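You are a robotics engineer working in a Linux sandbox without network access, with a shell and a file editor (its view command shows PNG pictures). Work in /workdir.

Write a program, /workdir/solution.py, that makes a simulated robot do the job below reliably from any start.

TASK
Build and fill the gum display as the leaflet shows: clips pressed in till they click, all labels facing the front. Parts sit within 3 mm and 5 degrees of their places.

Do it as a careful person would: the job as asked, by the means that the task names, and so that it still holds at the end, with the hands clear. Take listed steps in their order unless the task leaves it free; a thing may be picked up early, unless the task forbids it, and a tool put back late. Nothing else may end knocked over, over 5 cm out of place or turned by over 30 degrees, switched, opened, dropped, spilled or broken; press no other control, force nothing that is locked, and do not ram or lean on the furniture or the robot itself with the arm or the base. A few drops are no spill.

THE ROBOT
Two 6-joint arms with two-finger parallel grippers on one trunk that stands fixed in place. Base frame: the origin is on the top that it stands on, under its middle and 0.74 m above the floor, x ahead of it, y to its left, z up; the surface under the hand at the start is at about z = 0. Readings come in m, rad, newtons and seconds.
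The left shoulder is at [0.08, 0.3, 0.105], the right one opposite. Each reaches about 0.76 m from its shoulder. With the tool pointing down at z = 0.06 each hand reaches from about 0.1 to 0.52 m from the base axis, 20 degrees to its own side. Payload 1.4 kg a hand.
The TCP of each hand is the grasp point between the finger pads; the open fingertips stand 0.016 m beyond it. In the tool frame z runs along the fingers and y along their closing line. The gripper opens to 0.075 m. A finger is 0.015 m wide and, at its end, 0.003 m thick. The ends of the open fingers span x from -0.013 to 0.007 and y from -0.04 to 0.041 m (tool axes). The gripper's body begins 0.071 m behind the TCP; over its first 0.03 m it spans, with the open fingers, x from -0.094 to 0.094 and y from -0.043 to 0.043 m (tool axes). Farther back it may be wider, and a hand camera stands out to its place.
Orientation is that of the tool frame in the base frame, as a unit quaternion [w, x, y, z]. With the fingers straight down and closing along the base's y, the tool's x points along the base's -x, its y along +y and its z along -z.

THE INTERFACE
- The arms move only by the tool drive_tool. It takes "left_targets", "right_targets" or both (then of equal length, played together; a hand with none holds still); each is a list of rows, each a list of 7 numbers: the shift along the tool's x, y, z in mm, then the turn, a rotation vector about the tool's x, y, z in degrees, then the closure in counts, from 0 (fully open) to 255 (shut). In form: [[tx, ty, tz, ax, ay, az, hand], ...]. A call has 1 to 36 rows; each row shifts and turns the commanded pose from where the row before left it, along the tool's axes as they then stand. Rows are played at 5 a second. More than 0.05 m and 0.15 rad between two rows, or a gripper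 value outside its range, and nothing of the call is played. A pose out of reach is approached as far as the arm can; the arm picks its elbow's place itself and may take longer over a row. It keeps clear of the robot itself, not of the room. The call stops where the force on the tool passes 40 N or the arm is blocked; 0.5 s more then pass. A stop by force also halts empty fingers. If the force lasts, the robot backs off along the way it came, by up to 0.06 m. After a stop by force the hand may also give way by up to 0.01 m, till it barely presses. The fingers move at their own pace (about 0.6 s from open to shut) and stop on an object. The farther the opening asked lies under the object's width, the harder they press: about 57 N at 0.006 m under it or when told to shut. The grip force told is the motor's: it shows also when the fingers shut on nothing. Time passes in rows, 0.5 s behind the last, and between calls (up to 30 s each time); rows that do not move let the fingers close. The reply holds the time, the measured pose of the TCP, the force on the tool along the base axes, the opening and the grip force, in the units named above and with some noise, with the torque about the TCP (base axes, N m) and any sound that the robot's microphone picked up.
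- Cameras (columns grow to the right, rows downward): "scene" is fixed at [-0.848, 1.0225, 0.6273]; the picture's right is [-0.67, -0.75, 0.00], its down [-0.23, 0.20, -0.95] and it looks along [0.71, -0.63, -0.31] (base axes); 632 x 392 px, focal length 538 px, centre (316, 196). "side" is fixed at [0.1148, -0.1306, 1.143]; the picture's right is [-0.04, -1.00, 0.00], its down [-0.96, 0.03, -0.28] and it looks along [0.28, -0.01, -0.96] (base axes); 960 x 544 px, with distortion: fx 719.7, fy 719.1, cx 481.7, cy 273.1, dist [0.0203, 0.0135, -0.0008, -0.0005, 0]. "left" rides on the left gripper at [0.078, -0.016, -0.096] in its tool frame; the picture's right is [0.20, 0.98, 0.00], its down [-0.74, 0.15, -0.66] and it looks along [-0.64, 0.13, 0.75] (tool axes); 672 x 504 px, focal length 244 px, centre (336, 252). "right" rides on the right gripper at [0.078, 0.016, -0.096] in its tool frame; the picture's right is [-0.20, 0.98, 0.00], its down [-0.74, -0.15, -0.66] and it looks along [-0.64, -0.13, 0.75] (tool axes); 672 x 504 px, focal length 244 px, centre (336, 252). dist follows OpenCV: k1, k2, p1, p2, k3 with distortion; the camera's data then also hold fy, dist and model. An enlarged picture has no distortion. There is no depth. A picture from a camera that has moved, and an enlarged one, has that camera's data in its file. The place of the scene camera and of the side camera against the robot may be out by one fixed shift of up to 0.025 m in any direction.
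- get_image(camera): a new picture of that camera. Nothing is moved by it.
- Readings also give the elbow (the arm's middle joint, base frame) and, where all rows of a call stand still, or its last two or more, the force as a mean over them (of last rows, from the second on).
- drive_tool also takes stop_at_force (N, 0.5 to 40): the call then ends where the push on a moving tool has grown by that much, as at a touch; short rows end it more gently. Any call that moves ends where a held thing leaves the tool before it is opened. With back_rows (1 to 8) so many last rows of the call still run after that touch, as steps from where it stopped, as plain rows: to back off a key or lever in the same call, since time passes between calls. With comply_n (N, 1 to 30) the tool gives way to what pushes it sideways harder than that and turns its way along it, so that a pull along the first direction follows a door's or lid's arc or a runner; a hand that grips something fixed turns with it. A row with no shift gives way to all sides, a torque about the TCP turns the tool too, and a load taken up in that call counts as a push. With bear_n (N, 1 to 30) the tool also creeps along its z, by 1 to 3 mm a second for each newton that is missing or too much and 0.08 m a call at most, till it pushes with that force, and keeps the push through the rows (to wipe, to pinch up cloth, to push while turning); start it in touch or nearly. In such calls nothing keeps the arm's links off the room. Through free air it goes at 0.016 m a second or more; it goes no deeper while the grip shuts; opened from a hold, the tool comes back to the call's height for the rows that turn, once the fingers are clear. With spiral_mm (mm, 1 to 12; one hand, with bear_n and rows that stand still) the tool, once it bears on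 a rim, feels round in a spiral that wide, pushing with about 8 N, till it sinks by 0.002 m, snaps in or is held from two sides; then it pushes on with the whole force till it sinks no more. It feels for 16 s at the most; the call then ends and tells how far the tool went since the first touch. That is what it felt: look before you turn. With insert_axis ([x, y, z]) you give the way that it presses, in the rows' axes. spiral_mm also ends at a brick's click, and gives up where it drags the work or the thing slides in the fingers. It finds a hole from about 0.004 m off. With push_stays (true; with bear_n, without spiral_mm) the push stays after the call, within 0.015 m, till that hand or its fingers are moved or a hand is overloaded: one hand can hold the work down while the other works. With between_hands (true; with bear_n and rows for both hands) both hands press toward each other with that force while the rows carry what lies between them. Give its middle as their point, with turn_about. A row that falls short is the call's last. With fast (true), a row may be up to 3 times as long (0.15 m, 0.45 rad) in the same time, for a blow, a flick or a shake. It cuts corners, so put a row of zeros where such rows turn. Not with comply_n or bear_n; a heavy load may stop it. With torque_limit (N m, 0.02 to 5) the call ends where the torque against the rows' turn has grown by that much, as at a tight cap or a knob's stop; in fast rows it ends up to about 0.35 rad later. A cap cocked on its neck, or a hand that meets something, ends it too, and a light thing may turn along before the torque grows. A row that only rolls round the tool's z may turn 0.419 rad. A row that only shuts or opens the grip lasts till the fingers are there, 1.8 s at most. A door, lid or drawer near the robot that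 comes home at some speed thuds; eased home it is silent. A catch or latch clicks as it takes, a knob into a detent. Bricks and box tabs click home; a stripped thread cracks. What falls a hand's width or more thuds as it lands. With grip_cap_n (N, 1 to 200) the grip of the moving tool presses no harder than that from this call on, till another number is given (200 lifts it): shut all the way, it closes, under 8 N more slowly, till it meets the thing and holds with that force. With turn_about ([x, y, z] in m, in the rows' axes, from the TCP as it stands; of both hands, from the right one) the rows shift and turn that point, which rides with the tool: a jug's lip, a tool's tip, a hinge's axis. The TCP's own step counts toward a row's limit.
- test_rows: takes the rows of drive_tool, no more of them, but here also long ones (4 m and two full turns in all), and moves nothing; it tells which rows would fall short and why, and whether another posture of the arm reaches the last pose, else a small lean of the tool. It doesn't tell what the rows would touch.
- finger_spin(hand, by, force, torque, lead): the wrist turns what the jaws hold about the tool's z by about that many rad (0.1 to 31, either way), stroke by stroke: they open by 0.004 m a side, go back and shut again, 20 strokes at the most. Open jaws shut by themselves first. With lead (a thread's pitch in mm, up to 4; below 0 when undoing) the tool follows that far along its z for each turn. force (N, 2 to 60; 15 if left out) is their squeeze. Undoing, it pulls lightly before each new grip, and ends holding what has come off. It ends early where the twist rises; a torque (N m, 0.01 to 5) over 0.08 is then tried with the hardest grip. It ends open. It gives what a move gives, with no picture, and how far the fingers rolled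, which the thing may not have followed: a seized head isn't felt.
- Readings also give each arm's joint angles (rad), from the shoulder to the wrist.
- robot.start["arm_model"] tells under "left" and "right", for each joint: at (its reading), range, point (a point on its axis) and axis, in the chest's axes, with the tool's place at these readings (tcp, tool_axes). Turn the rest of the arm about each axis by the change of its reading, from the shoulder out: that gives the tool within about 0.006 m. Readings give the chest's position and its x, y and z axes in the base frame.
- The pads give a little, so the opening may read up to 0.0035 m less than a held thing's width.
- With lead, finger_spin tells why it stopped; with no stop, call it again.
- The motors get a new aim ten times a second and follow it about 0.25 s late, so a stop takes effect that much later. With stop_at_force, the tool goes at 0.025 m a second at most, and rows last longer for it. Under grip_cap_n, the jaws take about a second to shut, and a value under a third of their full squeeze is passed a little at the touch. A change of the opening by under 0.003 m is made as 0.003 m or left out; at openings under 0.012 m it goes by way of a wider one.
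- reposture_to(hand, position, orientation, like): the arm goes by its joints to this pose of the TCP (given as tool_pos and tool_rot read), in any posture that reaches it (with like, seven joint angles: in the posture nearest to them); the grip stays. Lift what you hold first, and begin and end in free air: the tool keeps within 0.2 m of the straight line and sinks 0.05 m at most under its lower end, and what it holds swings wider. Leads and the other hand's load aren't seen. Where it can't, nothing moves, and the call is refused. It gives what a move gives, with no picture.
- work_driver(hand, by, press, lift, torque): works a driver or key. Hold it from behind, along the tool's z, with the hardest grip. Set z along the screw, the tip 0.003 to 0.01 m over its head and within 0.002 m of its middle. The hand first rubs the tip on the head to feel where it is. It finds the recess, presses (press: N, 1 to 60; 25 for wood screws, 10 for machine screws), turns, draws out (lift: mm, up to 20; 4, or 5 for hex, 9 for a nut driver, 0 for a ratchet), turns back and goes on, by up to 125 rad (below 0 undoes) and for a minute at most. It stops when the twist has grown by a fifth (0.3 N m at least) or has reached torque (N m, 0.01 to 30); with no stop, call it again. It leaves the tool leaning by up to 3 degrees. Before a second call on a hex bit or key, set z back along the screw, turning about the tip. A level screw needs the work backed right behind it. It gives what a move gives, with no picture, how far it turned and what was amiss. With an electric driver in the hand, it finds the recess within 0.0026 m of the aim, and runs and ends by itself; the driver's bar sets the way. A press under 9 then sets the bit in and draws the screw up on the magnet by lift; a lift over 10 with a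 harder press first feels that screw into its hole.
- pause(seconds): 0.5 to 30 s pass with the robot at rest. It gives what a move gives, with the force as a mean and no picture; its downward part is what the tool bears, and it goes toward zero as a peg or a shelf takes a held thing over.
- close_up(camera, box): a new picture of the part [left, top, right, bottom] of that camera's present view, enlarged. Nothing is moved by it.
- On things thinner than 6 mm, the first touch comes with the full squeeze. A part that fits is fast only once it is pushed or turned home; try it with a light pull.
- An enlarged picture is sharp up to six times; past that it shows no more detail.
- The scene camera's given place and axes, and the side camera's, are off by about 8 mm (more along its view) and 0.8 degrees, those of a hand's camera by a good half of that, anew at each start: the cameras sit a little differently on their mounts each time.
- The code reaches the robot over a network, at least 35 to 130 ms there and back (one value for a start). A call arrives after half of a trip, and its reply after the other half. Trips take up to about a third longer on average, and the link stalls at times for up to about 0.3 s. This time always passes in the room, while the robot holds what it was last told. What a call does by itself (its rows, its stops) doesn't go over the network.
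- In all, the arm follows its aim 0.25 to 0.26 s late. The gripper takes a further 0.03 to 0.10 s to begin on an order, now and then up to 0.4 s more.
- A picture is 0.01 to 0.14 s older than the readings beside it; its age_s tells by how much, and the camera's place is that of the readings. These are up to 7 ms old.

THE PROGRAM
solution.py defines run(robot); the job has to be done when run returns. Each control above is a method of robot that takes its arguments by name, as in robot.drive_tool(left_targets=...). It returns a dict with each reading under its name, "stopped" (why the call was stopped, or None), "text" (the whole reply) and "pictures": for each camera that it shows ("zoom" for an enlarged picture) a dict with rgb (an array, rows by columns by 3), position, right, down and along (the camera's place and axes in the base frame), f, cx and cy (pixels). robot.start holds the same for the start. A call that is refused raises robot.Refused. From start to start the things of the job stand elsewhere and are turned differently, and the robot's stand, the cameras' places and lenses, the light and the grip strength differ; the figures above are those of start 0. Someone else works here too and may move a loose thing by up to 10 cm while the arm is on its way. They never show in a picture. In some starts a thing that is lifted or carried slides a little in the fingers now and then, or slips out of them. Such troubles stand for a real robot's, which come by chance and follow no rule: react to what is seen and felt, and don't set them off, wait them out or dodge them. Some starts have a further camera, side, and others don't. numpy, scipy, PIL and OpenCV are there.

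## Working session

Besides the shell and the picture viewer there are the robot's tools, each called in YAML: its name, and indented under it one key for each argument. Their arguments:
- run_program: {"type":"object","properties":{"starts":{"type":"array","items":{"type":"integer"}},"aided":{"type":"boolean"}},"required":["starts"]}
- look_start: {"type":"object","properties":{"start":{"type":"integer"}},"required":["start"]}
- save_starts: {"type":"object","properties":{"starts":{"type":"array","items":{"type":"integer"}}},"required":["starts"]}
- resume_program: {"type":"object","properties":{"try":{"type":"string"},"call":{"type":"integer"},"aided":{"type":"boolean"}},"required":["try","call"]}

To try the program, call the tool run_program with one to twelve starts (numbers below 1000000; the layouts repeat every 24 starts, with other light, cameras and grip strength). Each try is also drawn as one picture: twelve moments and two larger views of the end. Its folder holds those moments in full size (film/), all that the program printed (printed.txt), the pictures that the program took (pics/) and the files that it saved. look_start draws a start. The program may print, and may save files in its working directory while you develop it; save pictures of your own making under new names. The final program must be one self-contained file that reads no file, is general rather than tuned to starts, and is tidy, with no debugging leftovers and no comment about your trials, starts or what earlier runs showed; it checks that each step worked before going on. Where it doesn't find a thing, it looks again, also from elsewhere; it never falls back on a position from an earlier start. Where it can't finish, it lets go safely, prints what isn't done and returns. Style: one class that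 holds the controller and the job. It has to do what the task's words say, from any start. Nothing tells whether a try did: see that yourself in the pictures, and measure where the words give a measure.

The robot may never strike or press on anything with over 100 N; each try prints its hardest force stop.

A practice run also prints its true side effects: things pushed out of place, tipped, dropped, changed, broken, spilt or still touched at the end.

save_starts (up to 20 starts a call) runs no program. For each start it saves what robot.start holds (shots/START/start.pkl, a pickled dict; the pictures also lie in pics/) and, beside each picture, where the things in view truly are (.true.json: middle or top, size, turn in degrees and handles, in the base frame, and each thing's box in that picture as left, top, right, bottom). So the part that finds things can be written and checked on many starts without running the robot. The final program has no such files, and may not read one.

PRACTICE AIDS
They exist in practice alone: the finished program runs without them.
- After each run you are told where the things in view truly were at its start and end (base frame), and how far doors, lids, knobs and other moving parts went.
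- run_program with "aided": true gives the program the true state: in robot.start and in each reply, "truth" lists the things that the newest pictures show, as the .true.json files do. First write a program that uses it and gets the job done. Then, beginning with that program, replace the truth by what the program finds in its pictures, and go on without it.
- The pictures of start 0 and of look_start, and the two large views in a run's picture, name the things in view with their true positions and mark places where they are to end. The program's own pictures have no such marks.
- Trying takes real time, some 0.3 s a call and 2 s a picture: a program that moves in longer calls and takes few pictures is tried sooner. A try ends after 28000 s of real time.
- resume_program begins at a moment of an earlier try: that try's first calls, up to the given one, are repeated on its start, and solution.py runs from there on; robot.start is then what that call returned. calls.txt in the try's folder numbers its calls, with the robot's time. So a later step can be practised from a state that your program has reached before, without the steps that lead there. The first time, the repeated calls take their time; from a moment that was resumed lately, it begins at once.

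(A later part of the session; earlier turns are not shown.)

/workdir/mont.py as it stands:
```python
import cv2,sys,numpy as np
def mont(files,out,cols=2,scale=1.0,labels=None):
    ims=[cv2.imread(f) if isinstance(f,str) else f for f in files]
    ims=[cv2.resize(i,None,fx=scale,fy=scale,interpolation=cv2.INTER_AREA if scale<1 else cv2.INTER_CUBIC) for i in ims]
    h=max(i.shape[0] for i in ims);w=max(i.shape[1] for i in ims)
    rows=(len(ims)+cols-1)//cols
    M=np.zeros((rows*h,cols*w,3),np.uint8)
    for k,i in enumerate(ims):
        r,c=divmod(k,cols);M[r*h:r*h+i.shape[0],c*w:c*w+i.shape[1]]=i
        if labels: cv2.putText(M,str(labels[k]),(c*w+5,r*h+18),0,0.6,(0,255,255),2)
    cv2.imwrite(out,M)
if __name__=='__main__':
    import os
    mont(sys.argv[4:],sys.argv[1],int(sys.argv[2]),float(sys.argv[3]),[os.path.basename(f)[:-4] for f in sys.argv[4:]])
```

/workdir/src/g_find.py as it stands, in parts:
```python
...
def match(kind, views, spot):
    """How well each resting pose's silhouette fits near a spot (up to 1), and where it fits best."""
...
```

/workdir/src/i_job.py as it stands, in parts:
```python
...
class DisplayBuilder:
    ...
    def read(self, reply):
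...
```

run_program:
  starts: [0,1,2,3,4,5,7,8,9,10,11,18]

```text
start 0: the program ran to its end; ended at 645 s after 499 calls; force stops 0; side effects: none; picture: runs/023_start0/film.png
truly, at the start (base frame, m): display base middle [0.434, -0.169, 0.019], turned -76.0 degrees; mint gum pot middle [0.428, -0.362, 0.038], turned -100.0 degrees; mint gum pot middle [0.33, -0.359, 0.038], turned 28.0 degrees; strawberry gum pot middle [0.18, -0.268, 0.038], turned -176.0 degrees; strawberry gum pot middle [0.64, -0.39, 0.038], turned 76.0 degrees; lemon gum pot middle [0.516, -0.637, 0.038], turned -28.0 degrees; lemon gum pot middle [0.493, -0.428, 0.038], turned -91.0 degrees; header sign middle [0.428, -0.541, 0.089], turned -173.0 degrees; lane divider middle [0.381, -0.003, 0.02], turned -83.0 degrees; lane divider middle [0.293, 0.087, 0.02], turned -83.0 degrees; lane divider middle [0.254, 0.359, 0.005], turned 113.0 degrees; lane divider middle [0.471, 0.106, 0.005], turned -139.0 degrees; front rail middle [0.409, 0.254, 0.013], turned 18.0 degrees; pusher middle [0.153, -0.065, 0.012], turned -103.0 degrees; mint price ticket middle [0.419, -0.467, 0.004], turned -167.0 degrees; pusher middle [0.232, 0.023, 0.012], turned 86.0 degrees
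truly, at the end (base frame, m): display base middle [0.434, -0.169, 0.019], turned -76.0 degrees; mint gum pot middle [0.387, -0.113, 0.052], turned -76.0 degrees; mint gum pot middle [0.436, -0.101, 0.052], turned 103.0 degrees; strawberry gum pot middle [0.18, -0.268, 0.038], turned -176.0 degrees; strawberry gum pot middle [0.64, -0.39, 0.038], turned 76.0 degrees; lemon gum pot middle [0.516, -0.637, 0.038], turned -28.0 degrees; lemon gum pot middle [0.493, -0.428, 0.038], turned -91.0 degrees; header sign middle [0.523, -0.146, 0.101], turned -76.0 degrees; lane divider middle [0.381, -0.003, 0.02], turned -83.0 degrees; lane divider middle [0.293, 0.087, 0.02], turned -83.0 degrees; lane divider middle [0.254, 0.359, 0.005], turned 113.0 degrees; lane divider middle [0.471, 0.106, 0.005], turned -139.0 degrees; front rail middle [0.374, -0.184, 0.022], turned -76.0 degrees; pusher middle [0.153, -0.065, 0.012], turned -103.0 degrees; mint price ticket middle [0.419, -0.467, 0.004], turned -167.0 degrees; pusher middle [0.232, 0.023, 0.012], turned 86.0 degrees

start 1: the program ran to its end; ended at 446 s after 280 calls; force stops 0; side effects: none; picture: runs/023_start1/film.png
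truly, at the start (base frame, m): display base middle [0.353, -0.088, 0.019], turned -73.0 degrees; mint gum pot middle [0.478, -0.622, 0.038], turned 120.0 degrees; mint gum pot middle [0.188, -0.253, 0.038], turned -163.0 degrees; strawberry gum pot middle [0.129, -0.398, 0.038], turned -147.0 degrees; strawberry gum pot middle [0.415, -0.316, 0.038], turned 36.0 degrees; lemon gum pot middle [0.331, -0.331, 0.038], turned 177.0 degrees; lemon gum pot middle [0.301, -0.582, 0.038], turned -146.0 degrees; header sign middle [0.443, -0.518, 0.089], turned -166.0 degrees; lane divider middle [0.156, -0.172, 0.005], turned 122.0 degrees; lane divider middle [0.253, 0.096, 0.005], turned 105.0 degrees; lane divider middle [0.119, -0.016, 0.005], turned -151.0 degrees; lane divider middle [0.342, 0.382, 0.005], turned 164.0 degrees; front rail middle [0.232, 0.214, 0.005], turned -143.0 degrees; pusher middle [0.448, 0.286, 0.012], turned 95.0 degrees; mint price ticket middle [0.208, -0.347, 0.004], turned -116.0 degrees; pusher middle [0.446, 0.113, 0.012], turned -162.0 degrees
truly, at the end (base frame, m): display base middle [0.353, -0.088, 0.019], turned -73.0 degrees; mint gum pot middle [0.351, -0.02, 0.052], turned 107.0 degrees; mint gum pot middle [0.304, -0.031, 0.052], turned -72.0 degrees; strawberry gum pot middle [0.129, -0.398, 0.038], turned -147.0 degrees; strawberry gum pot middle [0.415, -0.316, 0.038], turned 36.0 degrees; lemon gum pot middle [0.331, -0.331, 0.038], turned 177.0 degrees; lemon gum pot middle [0.301, -0.582, 0.038], turned -146.0 degrees; header sign middle [0.441, -0.061, 0.101], turned -73.0 degrees; lane divider middle [0.156, -0.172, 0.005], turned 122.0 degrees; lane divider middle [0.253, 0.096, 0.005], turned 105.0 degrees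; lane divider middle [0.119, -0.016, 0.005], turned -151.0 degrees; lane divider middle [0.342, 0.382, 0.005], turned 164.0 degrees; front rail middle [0.293, -0.106, 0.022], turned 107.0 degrees; pusher middle [0.448, 0.286, 0.012], turned 95.0 degrees; mint price ticket middle [0.208, -0.347, 0.004], turned -116.0 degrees; pusher middle [0.446, 0.113, 0.012], turned -162.0 degrees

start 2: the program ran to its end; ended at 471 s after 307 calls; force stops 0; side effects: gum fence on the floor; picture: runs/023_start2/film.png
truly, at the start (base frame, m): display base middle [0.415, 0.197, 0.019], turned 2.0 degrees; mint gum pot middle [0.401, -0.014, 0.038], turned -54.0 degrees; mint gum pot middle [0.163, 0.283, 0.038], turned 153.0 degrees; strawberry gum pot middle [0.207, 0.062, 0.038], turned 5.0 degrees; strawberry gum pot middle [0.277, -0.027, 0.038], turned -127.0 degrees; lemon gum pot middle [0.484, -0.019, 0.038], turned -96.0 degrees; lemon gum pot middle [0.269, -0.278, 0.038], turned -33.0 degrees; header sign middle [0.296, -0.181, 0.089], turned 165.0 degrees; lane divider middle [0.465, 0.397, 0.005], turned -133.0 degrees; lane divider middle [0.33, 0.464, 0.005], turned 55.0 degrees; lane divider middle [0.694, 0.428, 0.005], turned -25.0 degrees; lane divider middle [0.314, 0.582, 0.005], turned -109.0 degrees; front rail middle [0.455, 0.702, 0.005], turned -82.0 degrees; pusher middle [0.638, 0.62, 0.012], turned -26.0 degrees; mint price ticket middle [0.136, 0.003, 0.004], turned -80.0 degrees; pusher middle [0.455, 0.557, 0.012], turned 80.0 degrees
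truly, at the end (base frame, m): display base middle [0.415, 0.197, 0.019], turned 2.0 degrees; mint gum pot middle [0.347, 0.214, 0.052], turned 2.0 degrees; mint gum pot middle [0.35, 0.163, 0.052], turned 3.0 degrees; strawberry gum pot middle [0.207, 0.062, 0.038], turned 5.0 degrees; strawberry gum pot middle [0.277, -0.027, 0.038], turned -127.0 degrees; lemon gum pot middle [0.484, -0.019, 0.038], turned -96.0 degrees; lemon gum pot middle [0.269, -0.278, 0.038], turned -33.0 degrees; header sign middle [0.412, 0.289, 0.101], turned 2.0 degrees; lane divider middle [0.465, 0.397, 0.005], turned -133.0 degrees; lane divider middle [0.33, 0.464, 0.005], turned 55.0 degrees; lane divider middle [0.694, 0.428, 0.005], turned -25.0 degrees; lane divider middle [0.314, 0.582, 0.005], turned -109.0 degrees; front rail middle [0.098, -1.024, -0.735], turned -139.0 degrees; pusher middle [0.638, 0.62, 0.012], turned -26.0 degrees; mint price ticket middle [0.136, 0.003, 0.004], turned -80.0 degrees; pusher middle [0.455, 0.557, 0.012], turned 80.0 degrees

start 3: the program ran to its end; ended at 411 s after 270 calls; force stops 0; side effects: none; picture: runs/023_start3/film.png
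truly, at the start (base frame, m): display base middle [0.41, -0.138, 0.019], turned -100.0 degrees; mint gum pot middle [0.404, -0.408, 0.038], turned 83.0 degrees; mint gum pot middle [0.312, -0.443, 0.038], turned -135.0 degrees; strawberry gum pot middle [0.14, -0.416, 0.038], turned -144.0 degrees; strawberry gum pot middle [0.495, -0.454, 0.038], turned 49.0 degrees; lemon gum pot middle [0.154, -0.6, 0.038], turned -68.0 degrees; lemon gum pot middle [0.037, -0.487, 0.038], turned 0.0 degrees; header sign middle [0.285, -0.539, 0.089], turned 172.0 degrees; lane divider middle [0.163, -0.074, 0.005], turned 108.0 degrees; lane divider middle [0.36, 0.38, 0.005], turned -79.0 degrees; lane divider middle [0.288, 0.305, 0.005], turned -97.0 degrees; lane divider middle [0.275, 0.195, 0.005], turned -176.0 degrees; front rail middle [0.44, 0.2, 0.005], turned 83.0 degrees; pusher middle [0.431, 0.039, 0.012], turned 123.0 degrees; mint price ticket middle [0.392, -0.629, 0.004], turned 36.0 degrees; pusher middle [0.25, 0.046, 0.012], turned -39.0 degrees
truly, at the end (base frame, m): display base middle [0.41, -0.138, 0.019], turned -100.0 degrees; mint gum pot middle [0.44, -0.076, 0.052], turned 80.0 degrees; mint gum pot middle [0.39, -0.068, 0.052], turned -99.0 degrees; strawberry gum pot middle [0.14, -0.416, 0.038], turned -144.0 degrees; strawberry gum pot middle [0.495, -0.454, 0.038], turned 49.0 degrees; lemon gum pot middle [0.154, -0.6, 0.038], turned -68.0 degrees; lemon gum pot middle [0.037, -0.487, 0.038], turned 0.0 degrees; header sign middle [0.501, -0.153, 0.101], turned -100.0 degrees; lane divider middle [0.163, -0.074, 0.005], turned 108.0 degrees; lane divider middle [0.36, 0.38, 0.005], turned -79.0 degrees; lane divider middle [0.288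, 0.305, 0.005], turned -97.0 degrees; lane divider middle [0.275, 0.195, 0.005], turned -176.0 degrees; front rail middle [0.349, -0.127, 0.022], turned 80.0 degrees; pusher middle [0.431, 0.039, 0.012], turned 123.0 degrees; mint price ticket middle [0.392, -0.629, 0.004], turned 36.0 degrees; pusher middle [0.25, 0.046, 0.012], turned -39.0 degrees

start 4: the program ran to its end; ended at 565 s after 382 calls; force stops 0; side effects: none; picture: runs/023_start4/film.png
truly, at the start (base frame, m): display base middle [0.303, 0.258, 0.019], turned -6.0 degrees; mint gum pot middle [0.299, 0.07, 0.038], turned -122.0 degrees; mint gum pot middle [0.286, -0.28, 0.038], turned -122.0 degrees; strawberry gum pot middle [0.388, 0.022, 0.038], turned -12.0 degrees; strawberry gum pot middle [0.5, 0.123, 0.038], turned -86.0 degrees; lemon gum pot middle [0.447, -0.057, 0.038], turned 155.0 degrees; lemon gum pot middle [0.529, -0.122, 0.038], turned 52.0 degrees; header sign middle [0.328, -0.2, 0.089], turned 173.0 degrees; lane divider middle [0.516, 0.304, 0.005], turned -153.0 degrees; lane divider middle [0.356, 0.456, 0.005], turned -36.0 degrees; lane divider middle [0.221, 0.464, 0.005], turned 143.0 degrees; lane divider middle [0.342, 0.565, 0.005], turned -89.0 degrees; front rail middle [0.502, 0.696, 0.005], turned -2.0 degrees; pusher middle [0.615, 0.423, 0.012], turned 102.0 degrees; mint price ticket middle [0.132, -0.16, 0.004], turned -94.0 degrees; pusher middle [0.477, 0.522, 0.012], turned 124.0 degrees
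truly, at the end (base frame, m): display base middle [0.303, 0.258, 0.019], turned -6.0 degrees; mint gum pot middle [0.238, 0.285, 0.052], turned -6.0 degrees; mint gum pot middle [0.234, 0.234, 0.052], turned 174.0 degrees; strawberry gum pot middle [0.388, 0.022, 0.038], turned -12.0 degrees; strawberry gum pot middle [0.5, 0.123, 0.038], turned -86.0 degrees; lemon gum pot middle [0.447, -0.057, 0.038], turned 155.0 degrees; lemon gum pot middle [0.529, -0.122, 0.038], turned 52.0 degrees; header sign middle [0.313, 0.349, 0.101], turned -6.0 degrees; lane divider middle [0.516, 0.304, 0.005], turned -153.0 degrees; lane divider middle [0.356, 0.456, 0.005], turned -36.0 degrees; lane divider middle [0.221, 0.464, 0.005], turned 143.0 degrees; lane divider middle [0.342, 0.565, 0.005], turned -89.0 degrees; front rail middle [0.296, 0.196, 0.022], turned 174.0 degrees; pusher middle [0.615, 0.423, 0.012], turned 102.0 degrees; mint price ticket middle [0.132, -0.16, 0.004], turned -94.0 degrees; pusher middle [0.477, 0.522, 0.012], turned 124.0 degrees

start 5: the program ran to its end; ended at 415 s after 270 calls; force stops 0; side effects: none; picture: runs/023_start5/film.png
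truly, at the start (base frame, m): display base middle [0.364, -0.213, 0.019], turned 2.0 degrees; mint gum pot middle [0.325, -0.485, 0.038], turned 125.0 degrees; mint gum pot middle [0.198, -0.288, 0.038], turned 167.0 degrees; strawberry gum pot middle [0.278, -0.398, 0.038], turned -164.0 degrees; strawberry gum pot middle [0.206, -0.678, 0.038], turned -51.0 degrees; lemon gum pot middle [0.169, -0.49, 0.038], turned -167.0 degrees; lemon gum pot middle [0.48, -0.376, 0.038], turned -90.0 degrees; header sign middle [0.357, -0.633, 0.089], turned -179.0 degrees; lane divider middle [0.449, 0.303, 0.005], turned -90.0 degrees; lane divider middle [0.159, -0.193, 0.005], turned -50.0 degrees; lane divider middle [0.486, 0.13, 0.005], turned 3.0 degrees; lane divider middle [0.232, -0.016, 0.005], turned -6.0 degrees; front rail middle [0.273, 0.188, 0.013], turned -1.0 degrees; pusher middle [0.135, -0.092, 0.012], turned -13.0 degrees; mint price ticket middle [0.201, -0.417, 0.004], turned -78.0 degrees; pusher middle [0.414, -0.029, 0.012], turned -98.0 degrees
truly, at the end (base frame, m): display base middle [0.364, -0.213, 0.019], turned 2.0 degrees; mint gum pot middle [0.296, -0.196, 0.052], turned -178.0 degrees; mint gum pot middle [0.298, -0.244, 0.052], turned -168.0 degrees; strawberry gum pot middle [0.278, -0.398, 0.038], turned -164.0 degrees; strawberry gum pot middle [0.206, -0.678, 0.038], turned -51.0 degrees; lemon gum pot middle [0.169, -0.49, 0.038], turned -167.0 degrees; lemon gum pot middle [0.48, -0.376, 0.038], turned -90.0 degrees; header sign middle [0.36, -0.12, 0.101], turned 2.0 degrees; lane divider middle [0.449, 0.303, 0.005], turned -90.0 degrees; lane divider middle [0.159, -0.193, 0.005], turned -50.0 degrees; lane divider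 middle [0.486, 0.13, 0.005], turned 3.0 degrees; lane divider middle [0.232, -0.016, 0.005], turned -6.0 degrees; front rail middle [0.366, -0.274, 0.022], turned -178.0 degrees; pusher middle [0.135, -0.092, 0.012], turned -13.0 degrees; mint price ticket middle [0.201, -0.417, 0.004], turned -78.0 degrees; pusher middle [0.414, -0.029, 0.012], turned -98.0 degrees

start 7: the program ran to its end; ended at 451 s after 283 calls; force stops 1, the hardest at 40 N; side effects: none; picture: runs/023_start7/film.png
truly, at the start (base frame, m): display base middle [0.402, -0.284, 0.019], turned -88.0 degrees; mint gum pot middle [0.27, -0.609, 0.038], turned -130.0 degrees; mint gum pot middle [0.302, -0.48, 0.038], turned 106.0 degrees; strawberry gum pot middle [0.463, -0.741, 0.038], turned 4.0 degrees; strawberry gum pot middle [0.438, -0.509, 0.038], turned -173.0 degrees; lemon gum pot middle [0.239, -0.407, 0.038], turned 114.0 degrees; lemon gum pot middle [0.098, -0.551, 0.038], turned -97.0 degrees; header sign middle [0.394, -0.659, 0.089], turned -177.0 degrees; lane divider middle [0.326, -0.046, 0.005], turned -18.0 degrees; lane divider middle [0.117, -0.029, 0.005], turned -147.0 degrees; lane divider middle [0.147, -0.258, 0.005], turned -169.0 degrees; lane divider middle [0.384, 0.071, 0.005], turned -92.0 degrees; front rail middle [0.422, 0.171, 0.005], turned -4.0 degrees; pusher middle [0.481, -0.04, 0.012], turned -71.0 degrees; mint price ticket middle [0.369, -0.556, 0.004], turned -106.0 degrees; pusher middle [0.127, 0.079, 0.012], turned 73.0 degrees
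truly, at the end (base frame, m): display base middle [0.402, -0.284, 0.019], turned -88.0 degrees; mint gum pot middle [0.368, -0.219, 0.052], turned -87.0 degrees; mint gum pot middle [0.42, -0.217, 0.052], turned 92.0 degrees; strawberry gum pot middle [0.463, -0.741, 0.038], turned 4.0 degrees; strawberry gum pot middle [0.438, -0.51, 0.038], turned -172.0 degrees; lemon gum pot middle [0.235, -0.405, 0.038], turned 110.0 degrees; lemon gum pot middle [0.098, -0.551, 0.038], turned -97.0 degrees; header sign middle [0.353, -0.44, 0.029], turned 144.0 degrees; lane divider middle [0.326, -0.046, 0.005], turned -18.0 degrees; lane divider middle [0.117, -0.029, 0.005], turned -147.0 degrees; lane divider middle [0.147, -0.258, 0.005], turned -169.0 degrees; lane divider middle [0.384, 0.071, 0.005], turned -92.0 degrees; front rail middle [0.34, -0.285, 0.022], turned 92.0 degrees; pusher middle [0.481, -0.04, 0.012], turned -71.0 degrees; mint price ticket middle [0.37, -0.557, 0.006], turned -106.0 degrees; pusher middle [0.127, 0.079, 0.012], turned 73.0 degrees

start 8: the program ran to its end; ended at 627 s after 433 calls; force stops 0; side effects: none; picture: runs/023_start8/film.png
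truly, at the start (base frame, m): display base middle [0.439, -0.235, 0.019], turned -76.0 degrees; mint gum pot middle [0.597, -0.404, 0.038], turned 146.0 degrees; mint gum pot middle [0.18, -0.329, 0.038], turned 44.0 degrees; strawberry gum pot middle [0.275, -0.306, 0.038], turned 125.0 degrees; strawberry gum pot middle [0.382, -0.426, 0.038], turned 114.0 degrees; lemon gum pot middle [0.478, -0.517, 0.038], turned 157.0 degrees; lemon gum pot middle [0.401, -0.532, 0.038], turned -49.0 degrees; header sign middle [0.48, -0.609, 0.089], turned -167.0 degrees; lane divider middle [0.321, 0.303, 0.005], turned 34.0 degrees; lane divider middle [0.164, -0.085, 0.005], turned -154.0 degrees; lane divider middle [0.355, 0.061, 0.005], turned 148.0 degrees; lane divider middle [0.154, -0.221, 0.005], turned 35.0 degrees; front rail middle [0.316, 0.165, 0.005], turned 11.0 degrees; pusher middle [0.414, -0.066, 0.012], turned -9.0 degrees; mint price ticket middle [0.404, -0.732, 0.004], turned 78.0 degrees; pusher middle [0.249, 0.034, 0.012], turned 137.0 degrees
truly, at the end (base frame, m): display base middle [0.439, -0.235, 0.019], turned -76.0 degrees; mint gum pot middle [0.464, -0.04, 0.038], turned 129.0 degrees; mint gum pot middle [0.393, -0.179, 0.052], turned 105.0 degrees; strawberry gum pot middle [0.275, -0.306, 0.038], turned 125.0 degrees; strawberry gum pot middle [0.382, -0.426, 0.038], turned 114.0 degrees; lemon gum pot middle [0.478, -0.517, 0.038], turned 157.0 degrees; lemon gum pot middle [0.401, -0.532, 0.038], turned -49.0 degrees; header sign middle [0.528, -0.212, 0.101], turned -76.0 degrees; lane divider middle [0.321, 0.303, 0.005], turned 34.0 degrees; lane divider middle [0.164, -0.085, 0.005], turned -154.0 degrees; lane divider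 middle [0.355, 0.061, 0.005], turned 148.0 degrees; lane divider middle [0.154, -0.221, 0.005], turned 35.0 degrees; front rail middle [0.379, -0.25, 0.022], turned 104.0 degrees; pusher middle [0.414, -0.066, 0.012], turned -9.0 degrees; mint price ticket middle [0.404, -0.732, 0.004], turned 78.0 degrees; pusher middle [0.249, 0.034, 0.012], turned 137.0 degrees

start 9: the program crashed; ended at 159 s after 79 calls; force stops 1, the hardest at 40 N; side effects: gum fence is still touched; picture: runs/023_start9/film.png
truly, at the start (base frame, m): display base middle [0.271, -0.227, 0.019], turned -9.0 degrees; mint gum pot middle [0.217, -0.714, 0.038], turned -25.0 degrees; mint gum pot middle [0.134, -0.404, 0.038], turned -118.0 degrees; strawberry gum pot middle [0.26, -0.417, 0.038], turned -2.0 degrees; strawberry gum pot middle [0.362, -0.448, 0.038], turned 99.0 degrees; lemon gum pot middle [0.321, -0.725, 0.038], turned 163.0 degrees; lemon gum pot middle [0.04, -0.511, 0.038], turned 63.0 degrees; header sign middle [0.293, -0.627, 0.089], turned 178.0 degrees; lane divider middle [0.449, -0.209, 0.005], turned 176.0 degrees; lane divider middle [0.384, -0.001, 0.005], turned -113.0 degrees; lane divider middle [0.185, 0.04, 0.005], turned 65.0 degrees; lane divider middle [0.39, 0.301, 0.005], turned 119.0 degrees; front rail middle [0.275, 0.153, 0.005], turned 171.0 degrees; pusher middle [0.076, -0.137, 0.012], turned 20.0 degrees; mint price ticket middle [0.443, -0.363, 0.004], turned 54.0 degrees; pusher middle [0.454, -0.084, 0.012], turned -69.0 degrees
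truly, at the end (base frame, m): display base middle [0.271, -0.227, 0.019], turned -9.0 degrees; mint gum pot middle [0.217, -0.714, 0.038], turned -25.0 degrees; mint gum pot middle [0.134, -0.404, 0.038], turned -118.0 degrees; strawberry gum pot middle [0.26, -0.417, 0.038], turned -2.0 degrees; strawberry gum pot middle [0.362, -0.448, 0.038], turned 99.0 degrees; lemon gum pot middle [0.321, -0.725, 0.038], turned 163.0 degrees; lemon gum pot middle [0.04, -0.511, 0.038], turned 63.0 degrees; header sign middle [0.293, -0.627, 0.089], turned 178.0 degrees; lane divider middle [0.449, -0.209, 0.005], turned 176.0 degrees; lane divider middle [0.384, -0.001, 0.005], turned -113.0 degrees; lane divider middle [0.185, 0.04, 0.005], turned 65.0 degrees; lane divider middle [0.39, 0.301, 0.005], turned 119.0 degrees; front rail middle [0.275, 0.15, 0.005], turned 172.0 degrees; pusher middle [0.076, -0.137, 0.012], turned 20.0 degrees; mint price ticket middle [0.443, -0.363, 0.004], turned 54.0 degrees; pusher middle [0.454, -0.084, 0.012], turned -69.0 degrees
Traceback (most recent call last):
  File "solution.py", line 2090, in run
    s.attempt(s.recover)
    ~~~~~~~~~^^^^^^^^^^^
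  File "solution.py", line 2075, in attempt
    r=super().attempt(*a)
  File "solution.py", line 1983, in attempt
    step(*arguments)
    ~~~~^^^^^^^^^^^^
  File "solution.py", line 1950, in recover
    self.attempt(self.let_go, arm)
    ~~~~~~~~~~~~^^^^^^^^^^^^^^^^^^
  File "solution.py", line 2075, in attempt
    r=super().attempt(*a)
  File "solution.py", line 1983, in attempt
    step(*arguments)
    ~~~~^^^^^^^^^^^^
  File "solution.py", line 1830, in let_go
    self.set_opening(arm, max(arm.opening, arm.grip.width) + RELEASE_PLAY)
                                           ^^^^^^^^^^^^^^
AttributeError: 'NoneType' object has no attribute 'width'

start 10: the program ran to its end; ended at 394 s after 281 calls; force stops 0; side effects: none; picture: runs/023_start10/film.png
truly, at the start (base frame, m): display base middle [0.328, -0.134, 0.019], turned 5.0 degrees; mint gum pot middle [0.442, -0.316, 0.038], turned 3.0 degrees; mint gum pot middle [0.354, -0.3, 0.038], turned -27.0 degrees; strawberry gum pot middle [0.156, -0.296, 0.038], turned 162.0 degrees; strawberry gum pot middle [0.52, -0.341, 0.038], turned -57.0 degrees; lemon gum pot middle [0.257, -0.488, 0.038], turned -58.0 degrees; lemon gum pot middle [0.565, -0.556, 0.038], turned 79.0 degrees; header sign middle [0.408, -0.55, 0.089], turned -175.0 degrees; lane divider middle [0.318, 0.046, 0.005], turned 50.0 degrees; lane divider middle [0.508, 0.222, 0.005], turned 73.0 degrees; lane divider middle [0.284, 0.171, 0.02], turned -82.0 degrees; lane divider middle [0.192, 0.065, 0.005], turned 157.0 degrees; front rail middle [0.269, 0.322, 0.005], turned 25.0 degrees; pusher middle [0.487, 0.112, 0.012], turned -152.0 degrees; mint price ticket middle [0.507, -0.42, 0.004], turned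 -57.0 degrees; pusher middle [0.494, -0.136, 0.012], turned -101.0 degrees
truly, at the end (base frame, m): display base middle [0.328, -0.134, 0.019], turned 5.0 degrees; mint gum pot middle [0.264, -0.17, 0.052], turned -175.0 degrees; mint gum pot middle [0.26, -0.12, 0.052], turned 4.0 degrees; strawberry gum pot middle [0.156, -0.296, 0.038], turned 162.0 degrees; strawberry gum pot middle [0.52, -0.341, 0.038], turned -57.0 degrees; lemon gum pot middle [0.257, -0.488, 0.038], turned -58.0 degrees; lemon gum pot middle [0.565, -0.556, 0.038], turned 79.0 degrees; header sign middle [0.321, -0.039, 0.101], turned 5.0 degrees; lane divider middle [0.318, 0.046, 0.005], turned 50.0 degrees; lane divider middle [0.508, 0.222, 0.005], turned 73.0 degrees; lane divider middle [0.284, 0.171, 0.02], turned -82.0 degrees; lane divider middle [0.192, 0.065, 0.005], turned 157.0 degrees; front rail middle [0.333, -0.195, 0.022], turned 5.0 degrees; pusher middle [0.487, 0.112, 0.012], turned -152.0 degrees; mint price ticket middle [0.507, -0.42, 0.004], turned -57.0 degrees; pusher middle [0.494, -0.136, 0.012], turned -101.0 degrees

start 11: the program ran to its end; ended at 657 s after 479 calls; force stops 0; side effects: none; picture: runs/023_start11/film.png
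truly, at the start (base frame, m): display base middle [0.38, -0.093, 0.019], turned -76.0 degrees; mint gum pot middle [0.535, -0.576, 0.038], turned -39.0 degrees; mint gum pot middle [0.42, -0.288, 0.038], turned -134.0 degrees; strawberry gum pot middle [0.31, -0.423, 0.038], turned -81.0 degrees; strawberry gum pot middle [0.123, -0.206, 0.038], turned 19.0 degrees; lemon gum pot middle [0.391, -0.43, 0.038], turned -73.0 degrees; lemon gum pot middle [0.3, -0.337, 0.038], turned -44.0 degrees; header sign middle [0.452, -0.508, 0.089], turned -166.0 degrees; lane divider middle [0.12, 0.171, 0.005], turned 135.0 degrees; lane divider middle [0.421, 0.096, 0.005], turned -88.0 degrees; lane divider middle [0.185, -0.043, 0.005], turned -179.0 degrees; lane divider middle [0.332, 0.267, 0.005], turned -82.0 degrees; front rail middle [0.235, 0.365, 0.005], turned -131.0 degrees; pusher middle [0.501, 0.232, 0.012], turned 2.0 degrees; mint price ticket middle [0.53, -0.317, 0.004], turned 18.0 degrees; pusher middle [0.105, 0.053, 0.012], turned 171.0 degrees
truly, at the end (base frame, m): display base middle [0.38, -0.093, 0.019], turned -76.0 degrees; mint gum pot middle [0.334, -0.036, 0.052], turned -74.0 degrees; mint gum pot middle [0.381, -0.025, 0.052], turned -75.0 degrees; strawberry gum pot middle [0.31, -0.423, 0.038], turned -81.0 degrees; strawberry gum pot middle [0.123, -0.206, 0.038], turned 19.0 degrees; lemon gum pot middle [0.391, -0.43, 0.038], turned -73.0 degrees; lemon gum pot middle [0.3, -0.337, 0.038], turned -44.0 degrees; header sign middle [0.469, -0.071, 0.101], turned -76.0 degrees; lane divider middle [0.12, 0.171, 0.005], turned 135.0 degrees; lane divider middle [0.421, 0.096, 0.005], turned -88.0 degrees; lane divider middle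 [0.185, -0.043, 0.005], turned -179.0 degrees; lane divider middle [0.332, 0.267, 0.005], turned -82.0 degrees; front rail middle [0.32, -0.108, 0.022], turned 104.0 degrees; pusher middle [0.501, 0.232, 0.012], turned 2.0 degrees; mint price ticket middle [0.53, -0.317, 0.004], turned 18.0 degrees; pusher middle [0.105, 0.053, 0.012], turned 171.0 degrees

start 18: the program ran to its end; ended at 394 s after 266 calls; force stops 2, the hardest at 47 N; side effects: none; picture: runs/023_start18/film.png
truly, at the start (base frame, m): display base middle [0.404, -0.188, 0.019], turned -90.0 degrees; mint gum pot middle [0.398, -0.527, 0.038], turned 88.0 degrees; mint gum pot middle [0.192, -0.391, 0.038], turned 47.0 degrees; strawberry gum pot middle [0.432, -0.384, 0.038], turned -158.0 degrees; strawberry gum pot middle [0.658, -0.446, 0.038], turned 80.0 degrees; lemon gum pot middle [0.529, -0.441, 0.038], turned 147.0 degrees; lemon gum pot middle [0.346, -0.44, 0.038], turned 33.0 degrees; header sign middle [0.453, -0.609, 0.089], turned -173.0 degrees; lane divider middle [0.474, 0.163, 0.005], turned 8.0 degrees; lane divider middle [0.147, 0.172, 0.005], turned -106.0 degrees; lane divider middle [0.194, 0.009, 0.005], turned -161.0 degrees; lane divider middle [0.375, 0.065, 0.005], turned 102.0 degrees; front rail middle [0.36, 0.288, 0.005], turned -87.0 degrees; pusher middle [0.259, 0.131, 0.012], turned -172.0 degrees; mint price ticket middle [0.165, -0.484, 0.004], turned -70.0 degrees; pusher middle [0.27, 0.036, 0.012], turned 148.0 degrees
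truly, at the end (base frame, m): display base middle [0.404, -0.188, 0.019], turned -90.0 degrees; mint gum pot middle [0.422, -0.123, 0.052], turned 90.0 degrees; mint gum pot middle [0.372, -0.122, 0.052], turned 91.0 degrees; strawberry gum pot middle [0.432, -0.384, 0.038], turned -158.0 degrees; strawberry gum pot middle [0.658, -0.446, 0.038], turned 80.0 degrees; lemon gum pot middle [0.529, -0.441, 0.038], turned 147.0 degrees; lemon gum pot middle [0.346, -0.44, 0.038], turned 33.0 degrees; header sign middle [0.406, 0.095, 0.019], turned -130.0 degrees; lane divider middle [0.474, 0.163, 0.005], turned 8.0 degrees; lane divider middle [0.147, 0.172, 0.005], turned -106.0 degrees; lane divider middle [0.194, 0.009, 0.005], turned -161.0 degrees; lane divider middle [0.375, 0.065, 0.005], turned 102.0 degrees; front rail middle [0.342, -0.189, 0.022], turned 90.0 degrees; pusher middle [0.259, 0.131, 0.012], turned -172.0 degrees; mint price ticket middle [0.165, -0.484, 0.004], turned -70.0 degrees; pusher middle [0.27, 0.036, 0.012], turned 148.0 degrees
```

```bash
cd /workdir
cat > sm.py <<'E'
# summary of logs
import sys,re
for d in sys.argv[1:]:
    out=[];L=open(d+'/log.txt').read().split('\n')
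    for l in L:
        w=l.split()
        if len(w)<3: continue
        if w[2]=='PLACE': out.append(' '+re.match(r'.*PLACE (.*) \(',l).group(1).split()[-1][:2]+':')
        elif w[2]=='grasp': out.append(w[3][0].upper())
        elif w[2]=='GAUGE': out.append('h' if w[3]=='H' else '.')
        elif w[2]=='press' and w[4]=='True': out.append(w[3])
        elif w[2]=='press' and w[3]=='33': out.append('NOCLICK')
        elif w[2]=='RESTED': out.append('_')
        elif w[2]=='FETCH': out.append('F')
        elif w[2]=='CHECK': out.append('(%s)'%w[-2].lstrip('0'))
        elif w[2]=='TROUBLE': out.append('[%s %s @%s]'%(w[0],' '.join(w[3:])[:int(70)].replace('the ','').replace(' arm was stopped: stopped in',''),'/'.join(w[-3:])))
        elif w[2]=='END': out.append(' END')
    s=''.join(out);s=re.sub(r'h{5,}',lambda m:'h%d,'%len(m.group()),s)
    print(d.split('start')[1],s.replace('...',''))
E
python sm.py $(ls -dv runs/023_*)
```

```text
0  ra:L_ ra:R.hh20 po:Rh10,(.47) po:Rh16,[334 mint pot does not go into its place advance seat @place/advance/seat] po:Rh10,(.34) si:RL.hh(.58) END
1  ra:LR.hh14 po:R(.64) po:L.hh(.48) si:RL[204 sign is not where it should be advance hand_over grasp @advance/hand_over/grasp] si:RL.hh(.51) END
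2  ra:LRL[109 fingers did not get rail advance hand_over grasp @advance/hand_over/grasp] ra:[134 rail is not where it was advance inspect @was/advance/inspect] ra:[172 no rail was in sight advance @in/sight/advance] po:Lhh(.57) po:L(.42) si:RL.hh(.45) END
3  ra:LR.hh20 po:Rh6,(.47) po:R(.62) si:RL.hh(.63) END
4  ra:LRL[110 fingers did not get rail advance hand_over grasp @advance/hand_over/grasp] ra:RL[151 fingers did not get rail advance hand_over grasp @advance/hand_over/grasp] ra:RL.hh20 po:L(.45) po:R_ po:L(.47) si:RL.hh(.95)_ si:L.hh(.47) END
5  ra:L_ ra:R.hh14 po:Rhh(.59) po:R[175 mint pot is not where it should be advance grasp @be/advance/grasp] po:R(.67) si:RL.hh(.33) END
7  ra:LR.hh20 po:R(.37) po:R(.85)_ po:R(.52) si:R[215 right row 8 (right hand): force on @hand_over/travel/drive] si:[237 sign is not where it was advance inspect @was/advance/inspect] si:[277 no sign was in sight advance @in/sight/advance] END
8  ra:LR[91 fingers did not get rail advance hand_over grasp @advance/hand_over/grasp] ra:LR.hh20 po:Rh16,[290 mint pot does not go into its place advance seat @place/advance/seat] po:R[317 right row 5 (right hand): held thi @seat/travel/drive] po:[333 mint pot is not where it was advance inspect @was/advance/inspect] po:R[342 mint pot is not where it should be advance grasp @be/advance/grasp] po:R(.38) si:RL.hh(.51) END
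9  ra:L[78 left row 1 (left hand): force on t @grasp/set_opening/drive]
10  ra:LR.hh14 po:R(.60) po:Rh6,(.56) si:RL.hh(.63) END
11  ra:LR[92 fingers did not get rail advance hand_over grasp @advance/hand_over/grasp] ra:LR.h16,14 po:R(.85)_ po:R(.46) po:Rh6,(.27) si:RL.hh(.83)_ si:L.hh(.48) END
18  ra:LR.hh14 po:R(.53) po:Rh8,(.38) si:R[235 right row 7 (right hand): force on @hand_over/travel/drive][239 right row 7 (right hand): force on @set_down/travel/drive] si:[241 right row 14 (right hand): arm was @go_and_see/travel/drive][241 right arm cannot reach lift slide posture @lift/slide/posture] si:[260 sign is not where it was advance inspect @was/advance/inspect] END
```

```bash
cd /workdir && cat > lg.sh <<'E'
# lg.sh run from to [pattern]
awk -v a=$2 -v b=$3 '$1>=a && $1<=b' runs/$1/log.txt | grep -E "${4:-.}" | cut -d' ' -f1,3- | cut -c1-${W:-135}
E
sh lg.sh 023_start2 62 112; sh lg.sh 023_start8 62 92;  sh lg.sh 023_start9 62 92
```

```text
62    fit r base q0.85 [-0.3 0.4 1.2 0.0 0.1 0.0] sd [0.1 0.1 0.1 0.0 0.1 0.0]
64    fit r base q0.89 [-1.2 0.8 0.8 0.0 0.0 0.1] sd [0.1 0.0 0.1 0.0 0.0 0.0]
64    fit r leaflet q0.84 [-7.6 -0.3 1.3 -1.1 -0.8 -4.5] sd [1.7 0.2 1.3 0.2 0.8 0.1]
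64    fit l leaflet q0.71 [-10.0 -2.9 5.0 -0.3 -0.7 -4.5] sd [0.6 1.1 0.8 0.5 0.5 0.4]
64    fit r leaflet q0.77 [-11.2 0.4 8.6 -1.3 -0.6 -4.5] sd [0.7 0.3 0.7 0.2 0.4 0.1]
64    fit l sign q0.80 [-3.1 2.1 -2.2 0.9 0.1 0.1] sd [0.2 0.9 1.0 0.3 0.2 0.3]
64    fit r sign q0.84 [-3.5 1.9 -1.3 -0.6 0.1 0.4] sd [0.1 0.3 0.6 0.2 0.1 0.1]
64    fit l sign q0.86 [-2.9 1.6 -0.7 0.2 0.2 0.3] sd [0.3 0.4 0.7 0.1 0.1 0.1]
64    fit l sign q0.43 [-4.7 -14.6 -1.6 -0.2 0.3 7.0] sd [2.1 6.0 3.7 1.0 0.8 0.6]
64    fit l sign q0.49 [9.8 -15.0 0.7 0.3 -0.1 -6.8] sd [0.3 3.1 3.1 0.7 0.3 0.3]
64    fit r sign q0.31 [-11.7 -1.5 -0.1 -0.1 -0.2 7.2] sd [1.6 9.4 3.3 0.8 0.8 0.5]
64 stock 23 base(416,197,0 y2 t0) leaflet(571,64,0 y-101 t0) carton(569,-345,0 y82 t0) carton(831,636,0 y75 t0) holder(298,-182,0 y165 
64 errors [ 0.43  0.61  0.27  0.55  1.03 -1.75] [-0.76  0.46  0.23 -0.98 -3.38 -0.5 ]
64 PLACE rail (0,-62,9 y0 t0) cpu 138
64  plan rail (443,702,8 y97 t105) left tip(-60,5,2) dir[ 0.7 -0.7  0. ] w4 pass (317,34,144 y-93 t123) cost 9.0 0.9s
69    fit l rail q0.83 [-9.6 -2.1 2.3 -6.4 -1.0 -179.7] sd [0.2 0.3 0.2 0.4 0.3 0.3]
69  plan rail (468,703,9 y-82 t102) left tip(60,5,2) dir[-0.7 -0.7  0. ] w4 pass (364,17,165 y154 t49) cost 8.7 0.8s
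69  grasp left tip(60,5,2) dir[-0.7 -0.7  0. ] w4
71    fit l rail q0.93 [-2.0 1.1 0.6 0.6 -1.9 0.3] sd [0.1 0.4 0.1 0.1 0.2 0.0]
76   settle 4 [1.0 1.4 1.4 0.3 -0.1 0.1]
77   shut left 3.6 51.4
79    fit l rail q0.93 [-0.7 2.9 0.3 0.1 0.2 0.3] sd [0.3 0.6 0.4 0.3 0.3 0.2]
79  plan rail (467,704,33 y-82 t103) left tip(59,6,2) dir[-0.7 -0.7  0. ] w4 pass (364,17,165 y154 t49) cost 8.3 0.2s
81    fit l rail q0.93 [2.2 -1.6 0.9 0.2 -0.4 -0.0] sd [0.5 0.6 0.2 0.3 0.2 0.3]
83    fit r rail q0.92 [3.9 0.6 -2.3 0.6 -0.8 -0.2] sd [0.5 0.4 0.5 0.4 0.6 0.5]
83  grasp right tip(-59,3,2) dir[ 0.3 -1.   0. ] w4
85    fit r rail q0.78 [-2.0 -1.7 2.0 -3.0 2.0 0.3] sd [0.6 0.4 0.5 0.9 0.6 0.3]
87   settle 1 [0.3 -0.2 0.8 -0.1 -0.0 -0.2]
88   shut right 4.0 50.6
94    fit r rail q0.81 [-0.9 -1.9 2.7 -5.9 4.5 1.0] sd [4.9 2.3 0.6 1.2 0.7 0.4]
94  plan rail (366,15,160 y154 t50) right tip(-59,4,2) dir[ 0.3 -1.   0. ] w4 pass (223,-77,137 y154 t59) cost 4.2 0.1s
96    fit r rail q0.79 [-1.9 -1.6 2.9 -7.4 4.1 -2.8] sd [4.6 2.1 1.9 0.4 0.5 0.3]
98    fit l rail q0.82 [2.1 -3.2 -6.2 7.3 -2.8 2.6] sd [0.3 0.3 0.4 0.4 0.5 0.3]
98  grasp left tip(0,0,9) dir[-0.2  0.  -1. ] w2
100    fit l rail q0.93 [-7.7 5.6 1.0 -0.1 0.3 -0.6] sd [2.6 1.8 0.8 0.5 0.4 0.6]
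105   settle 4 [0.5 -1.0 0.5 -0.2 0.1 0.0]
106   shut left 12.6 51.0
109 TROUBLE the fingers did not get the rail advance hand_over grasp
62    fit r base q0.89 [-0.2 -0.1 -0.3 -0.1 0.2 0.0] sd [0.1 0.1 0.1 0.1 0.1 0.0]
64    fit r base q0.89 [0.8 -0.7 0.2 0.1 0.0 -0.2] sd [0.0 0.0 0.1 0.0 0.0 0.0]
64    fit r leaflet q0.75 [-19.9 -8.3 -4.4 0.3 0.4 6.9] sd [0.6 0.7 0.6 0.3 0.5 0.2]
64    fit r leaflet q0.76 [-18.4 -12.4 -4.6 -0.0 -0.1 6.6] sd [1.4 0.5 0.6 0.3 0.9 0.3]
64    fit l leaflet q0.67 [-25.4 -16.7 0.3 2.4 -1.1 7.4] sd [0.6 0.4 0.6 0.1 0.3 0.1]
64    fit l sign q0.82 [3.8 2.3 -3.9 -2.0 -0.1 -2.2] sd [0.4 1.6 0.7 0.6 0.3 0.7]
64    fit r sign q0.75 [13.9 -2.1 -10.3 -1.9 -0.7 -1.6] sd [1.3 0.4 1.4 0.1 0.3 0.1]
64    fit r sign q0.78 [4.2 1.8 -1.5 0.9 0.1 -1.6] sd [0.2 0.3 0.5 0.2 0.2 0.1]
64    fit l sign q0.82 [1.7 -2.9 -3.8 -2.0 -0.1 -2.2] sd [0.4 1.6 0.7 0.6 0.3 0.7]
64    fit r sign q0.75 [11.8 -7.3 -10.4 -1.9 -0.8 -1.6] sd [1.3 0.4 1.4 0.1 0.3 0.1]
64    fit r sign q0.78 [2.2 -3.4 -1.6 0.9 0.2 -1.7] sd [0.2 0.3 0.5 0.2 0.2 0.1]
64 stock 23 base(440,-235,0 y-75 t0) leaflet(586,-140,0 y-75 t0) carton(569,367,0 y97 t0) carton(790,-618,0 y112 t0) holder(482,-609,0 
64 errors [-0.34  0.89  0.22  1.27 -2.   -3.08] [ 0.09  0.16  0.39  1.19 -0.51  0.98]
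64 PLACE rail (0,-62,9 y0 t0) cpu 154
64  plan rail (318,155,8 y-165 t105) left tip(-59,2,2) dir[ 0. -1.  0.] w4 pass (252,82,118 y30 t47) cost 4.6 0.3s
69    fit l rail q0.94 [-0.3 -2.9 0.4 0.5 0.8 176.2] sd [1.5 0.3 0.7 0.2 0.6 0.3]
69  plan rail (314,177,8 y11 t104) left tip(-60,2,2) dir[ 0. -1.  0.] w4 pass (347,-2,92 y-31 t49) cost 4.6 0.4s
69  grasp left tip(-60,2,2) dir[ 0. -1.  0.] w4
71    fit l rail q0.79 [-1.8 1.4 1.1 3.5 1.1 0.4] sd [0.1 0.1 0.3 0.8 0.3 0.1]
73   settle 1 [-0.2 -0.1 0.1 0.3 -0.0 0.1]
74   shut left 3.9 56.6
76    fit l rail q0.76 [0.9 0.7 -0.9 -0.6 -0.2 -0.1] sd [0.2 0.4 1.7 1.0 1.0 0.3]
76  plan rail (310,181,38 y11 t106) left tip(-61,2,2) dir[ 0. -1.  0.] w4 pass (347,-2,92 y-31 t49) cost 4.1 0.1s
78    fit l rail q0.82 [0.6 -1.5 -0.6 -3.4 2.3 -1.9] sd [0.3 1.2 1.0 0.9 0.8 0.8]
80    fit r rail q0.85 [2.1 1.7 -4.5 0.4 2.2 1.3] sd [0.6 0.4 0.8 0.2 0.4 0.3]
80  grasp right tip(0,0,9) dir[ 0.2  0.  -1. ] w2
82    fit r rail q0.85 [-5.1 2.3 -1.3 -0.3 -0.5 -0.5] sd [2.9 1.4 0.9 0.2 0.7 0.5]
87   settle 4 [0.7 1.0 0.3 0.3 0.0 0.2]
88   shut right 12.5 55.8
91 TROUBLE the fingers did not get the rail advance hand_over grasp
62    fit r base q0.91 [-0.5 -0.4 0.1 0.1 0.3 -0.7] sd [0.1 0.0 0.1 0.0 0.0 0.0]
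64    fit r base q0.89 [0.3 -0.2 0.3 0.3 -0.0 -0.2] sd [0.0 0.0 0.1 0.1 0.1 0.0]
64    fit l leaflet q0.25 [2.4 18.7 2.3 0.3 -0.1 -0.5] sd [2.4 1.9 3.0 0.8 0.9 0.8]
64    fit l leaflet q0.25 [21.9 20.1 3.7 -0.3 0.1 -1.2] sd [2.0 1.4 2.3 0.8 0.9 1.0]
64    fit r leaflet q0.33 [-31.4 7.1 -1.7 -0.3 0.3 2.5] sd [1.9 1.4 2.8 0.3 0.5 0.2]
64    fit r sign q0.86 [1.4 -3.1 -1.5 0.5 0.3 -2.0] sd [0.2 0.3 1.0 0.1 0.2 0.1]
64    fit r sign q0.79 [2.6 -2.0 0.0 0.4 -0.3 -1.6] sd [0.1 0.4 0.7 0.2 0.1 0.1]
64    fit r sign q0.82 [1.1 -2.5 -1.0 0.7 0.2 -2.2] sd [0.2 0.3 0.8 0.1 0.1 0.1]
64    fit r sign q0.86 [3.5 -3.1 -1.5 0.4 0.3 -2.0] sd [0.2 0.3 1.0 0.1 0.2 0.1]
64    fit r sign q0.79 [4.7 -2.0 0.0 0.4 -0.3 -1.6] sd [0.1 0.4 0.7 0.2 0.1 0.1]
64    fit r sign q0.82 [3.2 -2.4 -0.9 0.7 0.2 -2.2] sd [0.2 0.3 0.8 0.1 0.1 0.1]
64    fit r sign q0.00 [0.0 0.0 0.0 0.0 0.0 0.0] sd [16.0 16.0 4.0 1.0 1.0 8.0]
64    fit l sign q0.36 [-10.1 -35.9 -0.3 -0.2 -0.0 -3.2] sd [3.2 1.5 3.4 0.4 0.6 2.1]
64    fit l sign q0.30 [17.0 17.1 0.1 0.8 0.7 5.9] sd [1.2 2.2 2.4 0.2 0.2 0.2]
64    fit l sign q0.41 [-4.1 11.2 -0.4 -0.1 -0.0 -6.5] sd [1.9 0.2 2.8 0.1 0.5 0.1]
64    fit l sign q0.39 [14.2 30.8 -0.5 0.5 0.3 -1.5] sd [3.4 2.2 3.0 0.5 0.4 0.3]
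64    fit r sign q0.46 [11.8 16.8 2.7 0.0 0.4 3.7] sd [2.0 2.9 1.6 0.6 0.3 0.5]
64    fit l sign q0.26 [-3.1 -23.0 3.1 0.9 1.7 1.7] sd [3.2 8.8 3.0 0.8 0.6 0.7]
64    fit r sign q0.37 [-11.9 24.0 -0.9 0.1 -0.4 -8.9] sd [2.6 0.8 1.8 0.2 0.4 0.2]
64    fit r sign q0.16 [-4.4 -9.8 0.4 0.4 -0.1 0.8] sd [3.2 3.6 3.4 0.5 0.6 0.3]
64 stock 23 base(272,-226,0 y-9 t0) leaflet(750,136,0 y-120 t0) carton(633,285,0 y82 t0) carton(598,-726,0 y97 t0) holder(294,-626,0 y1
64 errors [ 0.02  0.57  0.15 -1.   -0.15  0.19] [ 0.19  0.3   0.37  0.43  0.66 -0.13]
64 PLACE rail (0,-62,9 y0 t0) cpu 148
64  plan rail (278,152,0 y172 t0) right tip(0,0,10) dir[-0.2  0.  -1. ] w2 seat (0,-62,9 y0 t0) cost 2.1 0.1s
67    fit r rail q0.93 [6.7 2.5 -7.7 -103.6 14.7 -0.5] sd [0.2 0.2 0.4 0.1 0.3 0.2]
67  plan rail (274,142,8 y171 t104) left tip(-59,2,2) dir[ 0. -1.  0.] w4 pass (283,64,89 y55 t48) cost 4.6 0.1s
69  grasp left tip(-59,2,2) dir[ 0. -1.  0.] w4
71    fit l rail q0.86 [3.7 -1.7 -4.2 3.4 -0.6 0.0] sd [0.9 0.1 0.4 0.3 0.6 0.1]
76   settle 4 [-0.1 -0.4 2.3 -0.0 -0.1 -0.2]
77   !! stopped in row 1 (left hand): the force on the tool passed its limit at 40 N (the readings are from after the stop); the comman
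77   text stops so far: 1, the hardest at 40 N stopped in row 1 (left hand): the force on the tool passed its limit at 40 N (the readin
78   text stops so far: 1, the hardest at 40 N
78 TROUBLE the left arm was stopped: stopped in row 1 (left hand): the force on the tool passed its limit at 40 N (the readings are fro
```

```bash
cd /workdir && R=runs/023_start8; python mont.py v/a.jpg 3 0.75 $R/fit_0069_rail.jpg $R/fit_0071_rail.jpg $R/fit_0078_rail.jpg $R/fit_0080_rail.jpg $R/fit_0082_rail.jpg runs/023_start9/fit_0071_rail.jpg
```

```text
(no output)
```

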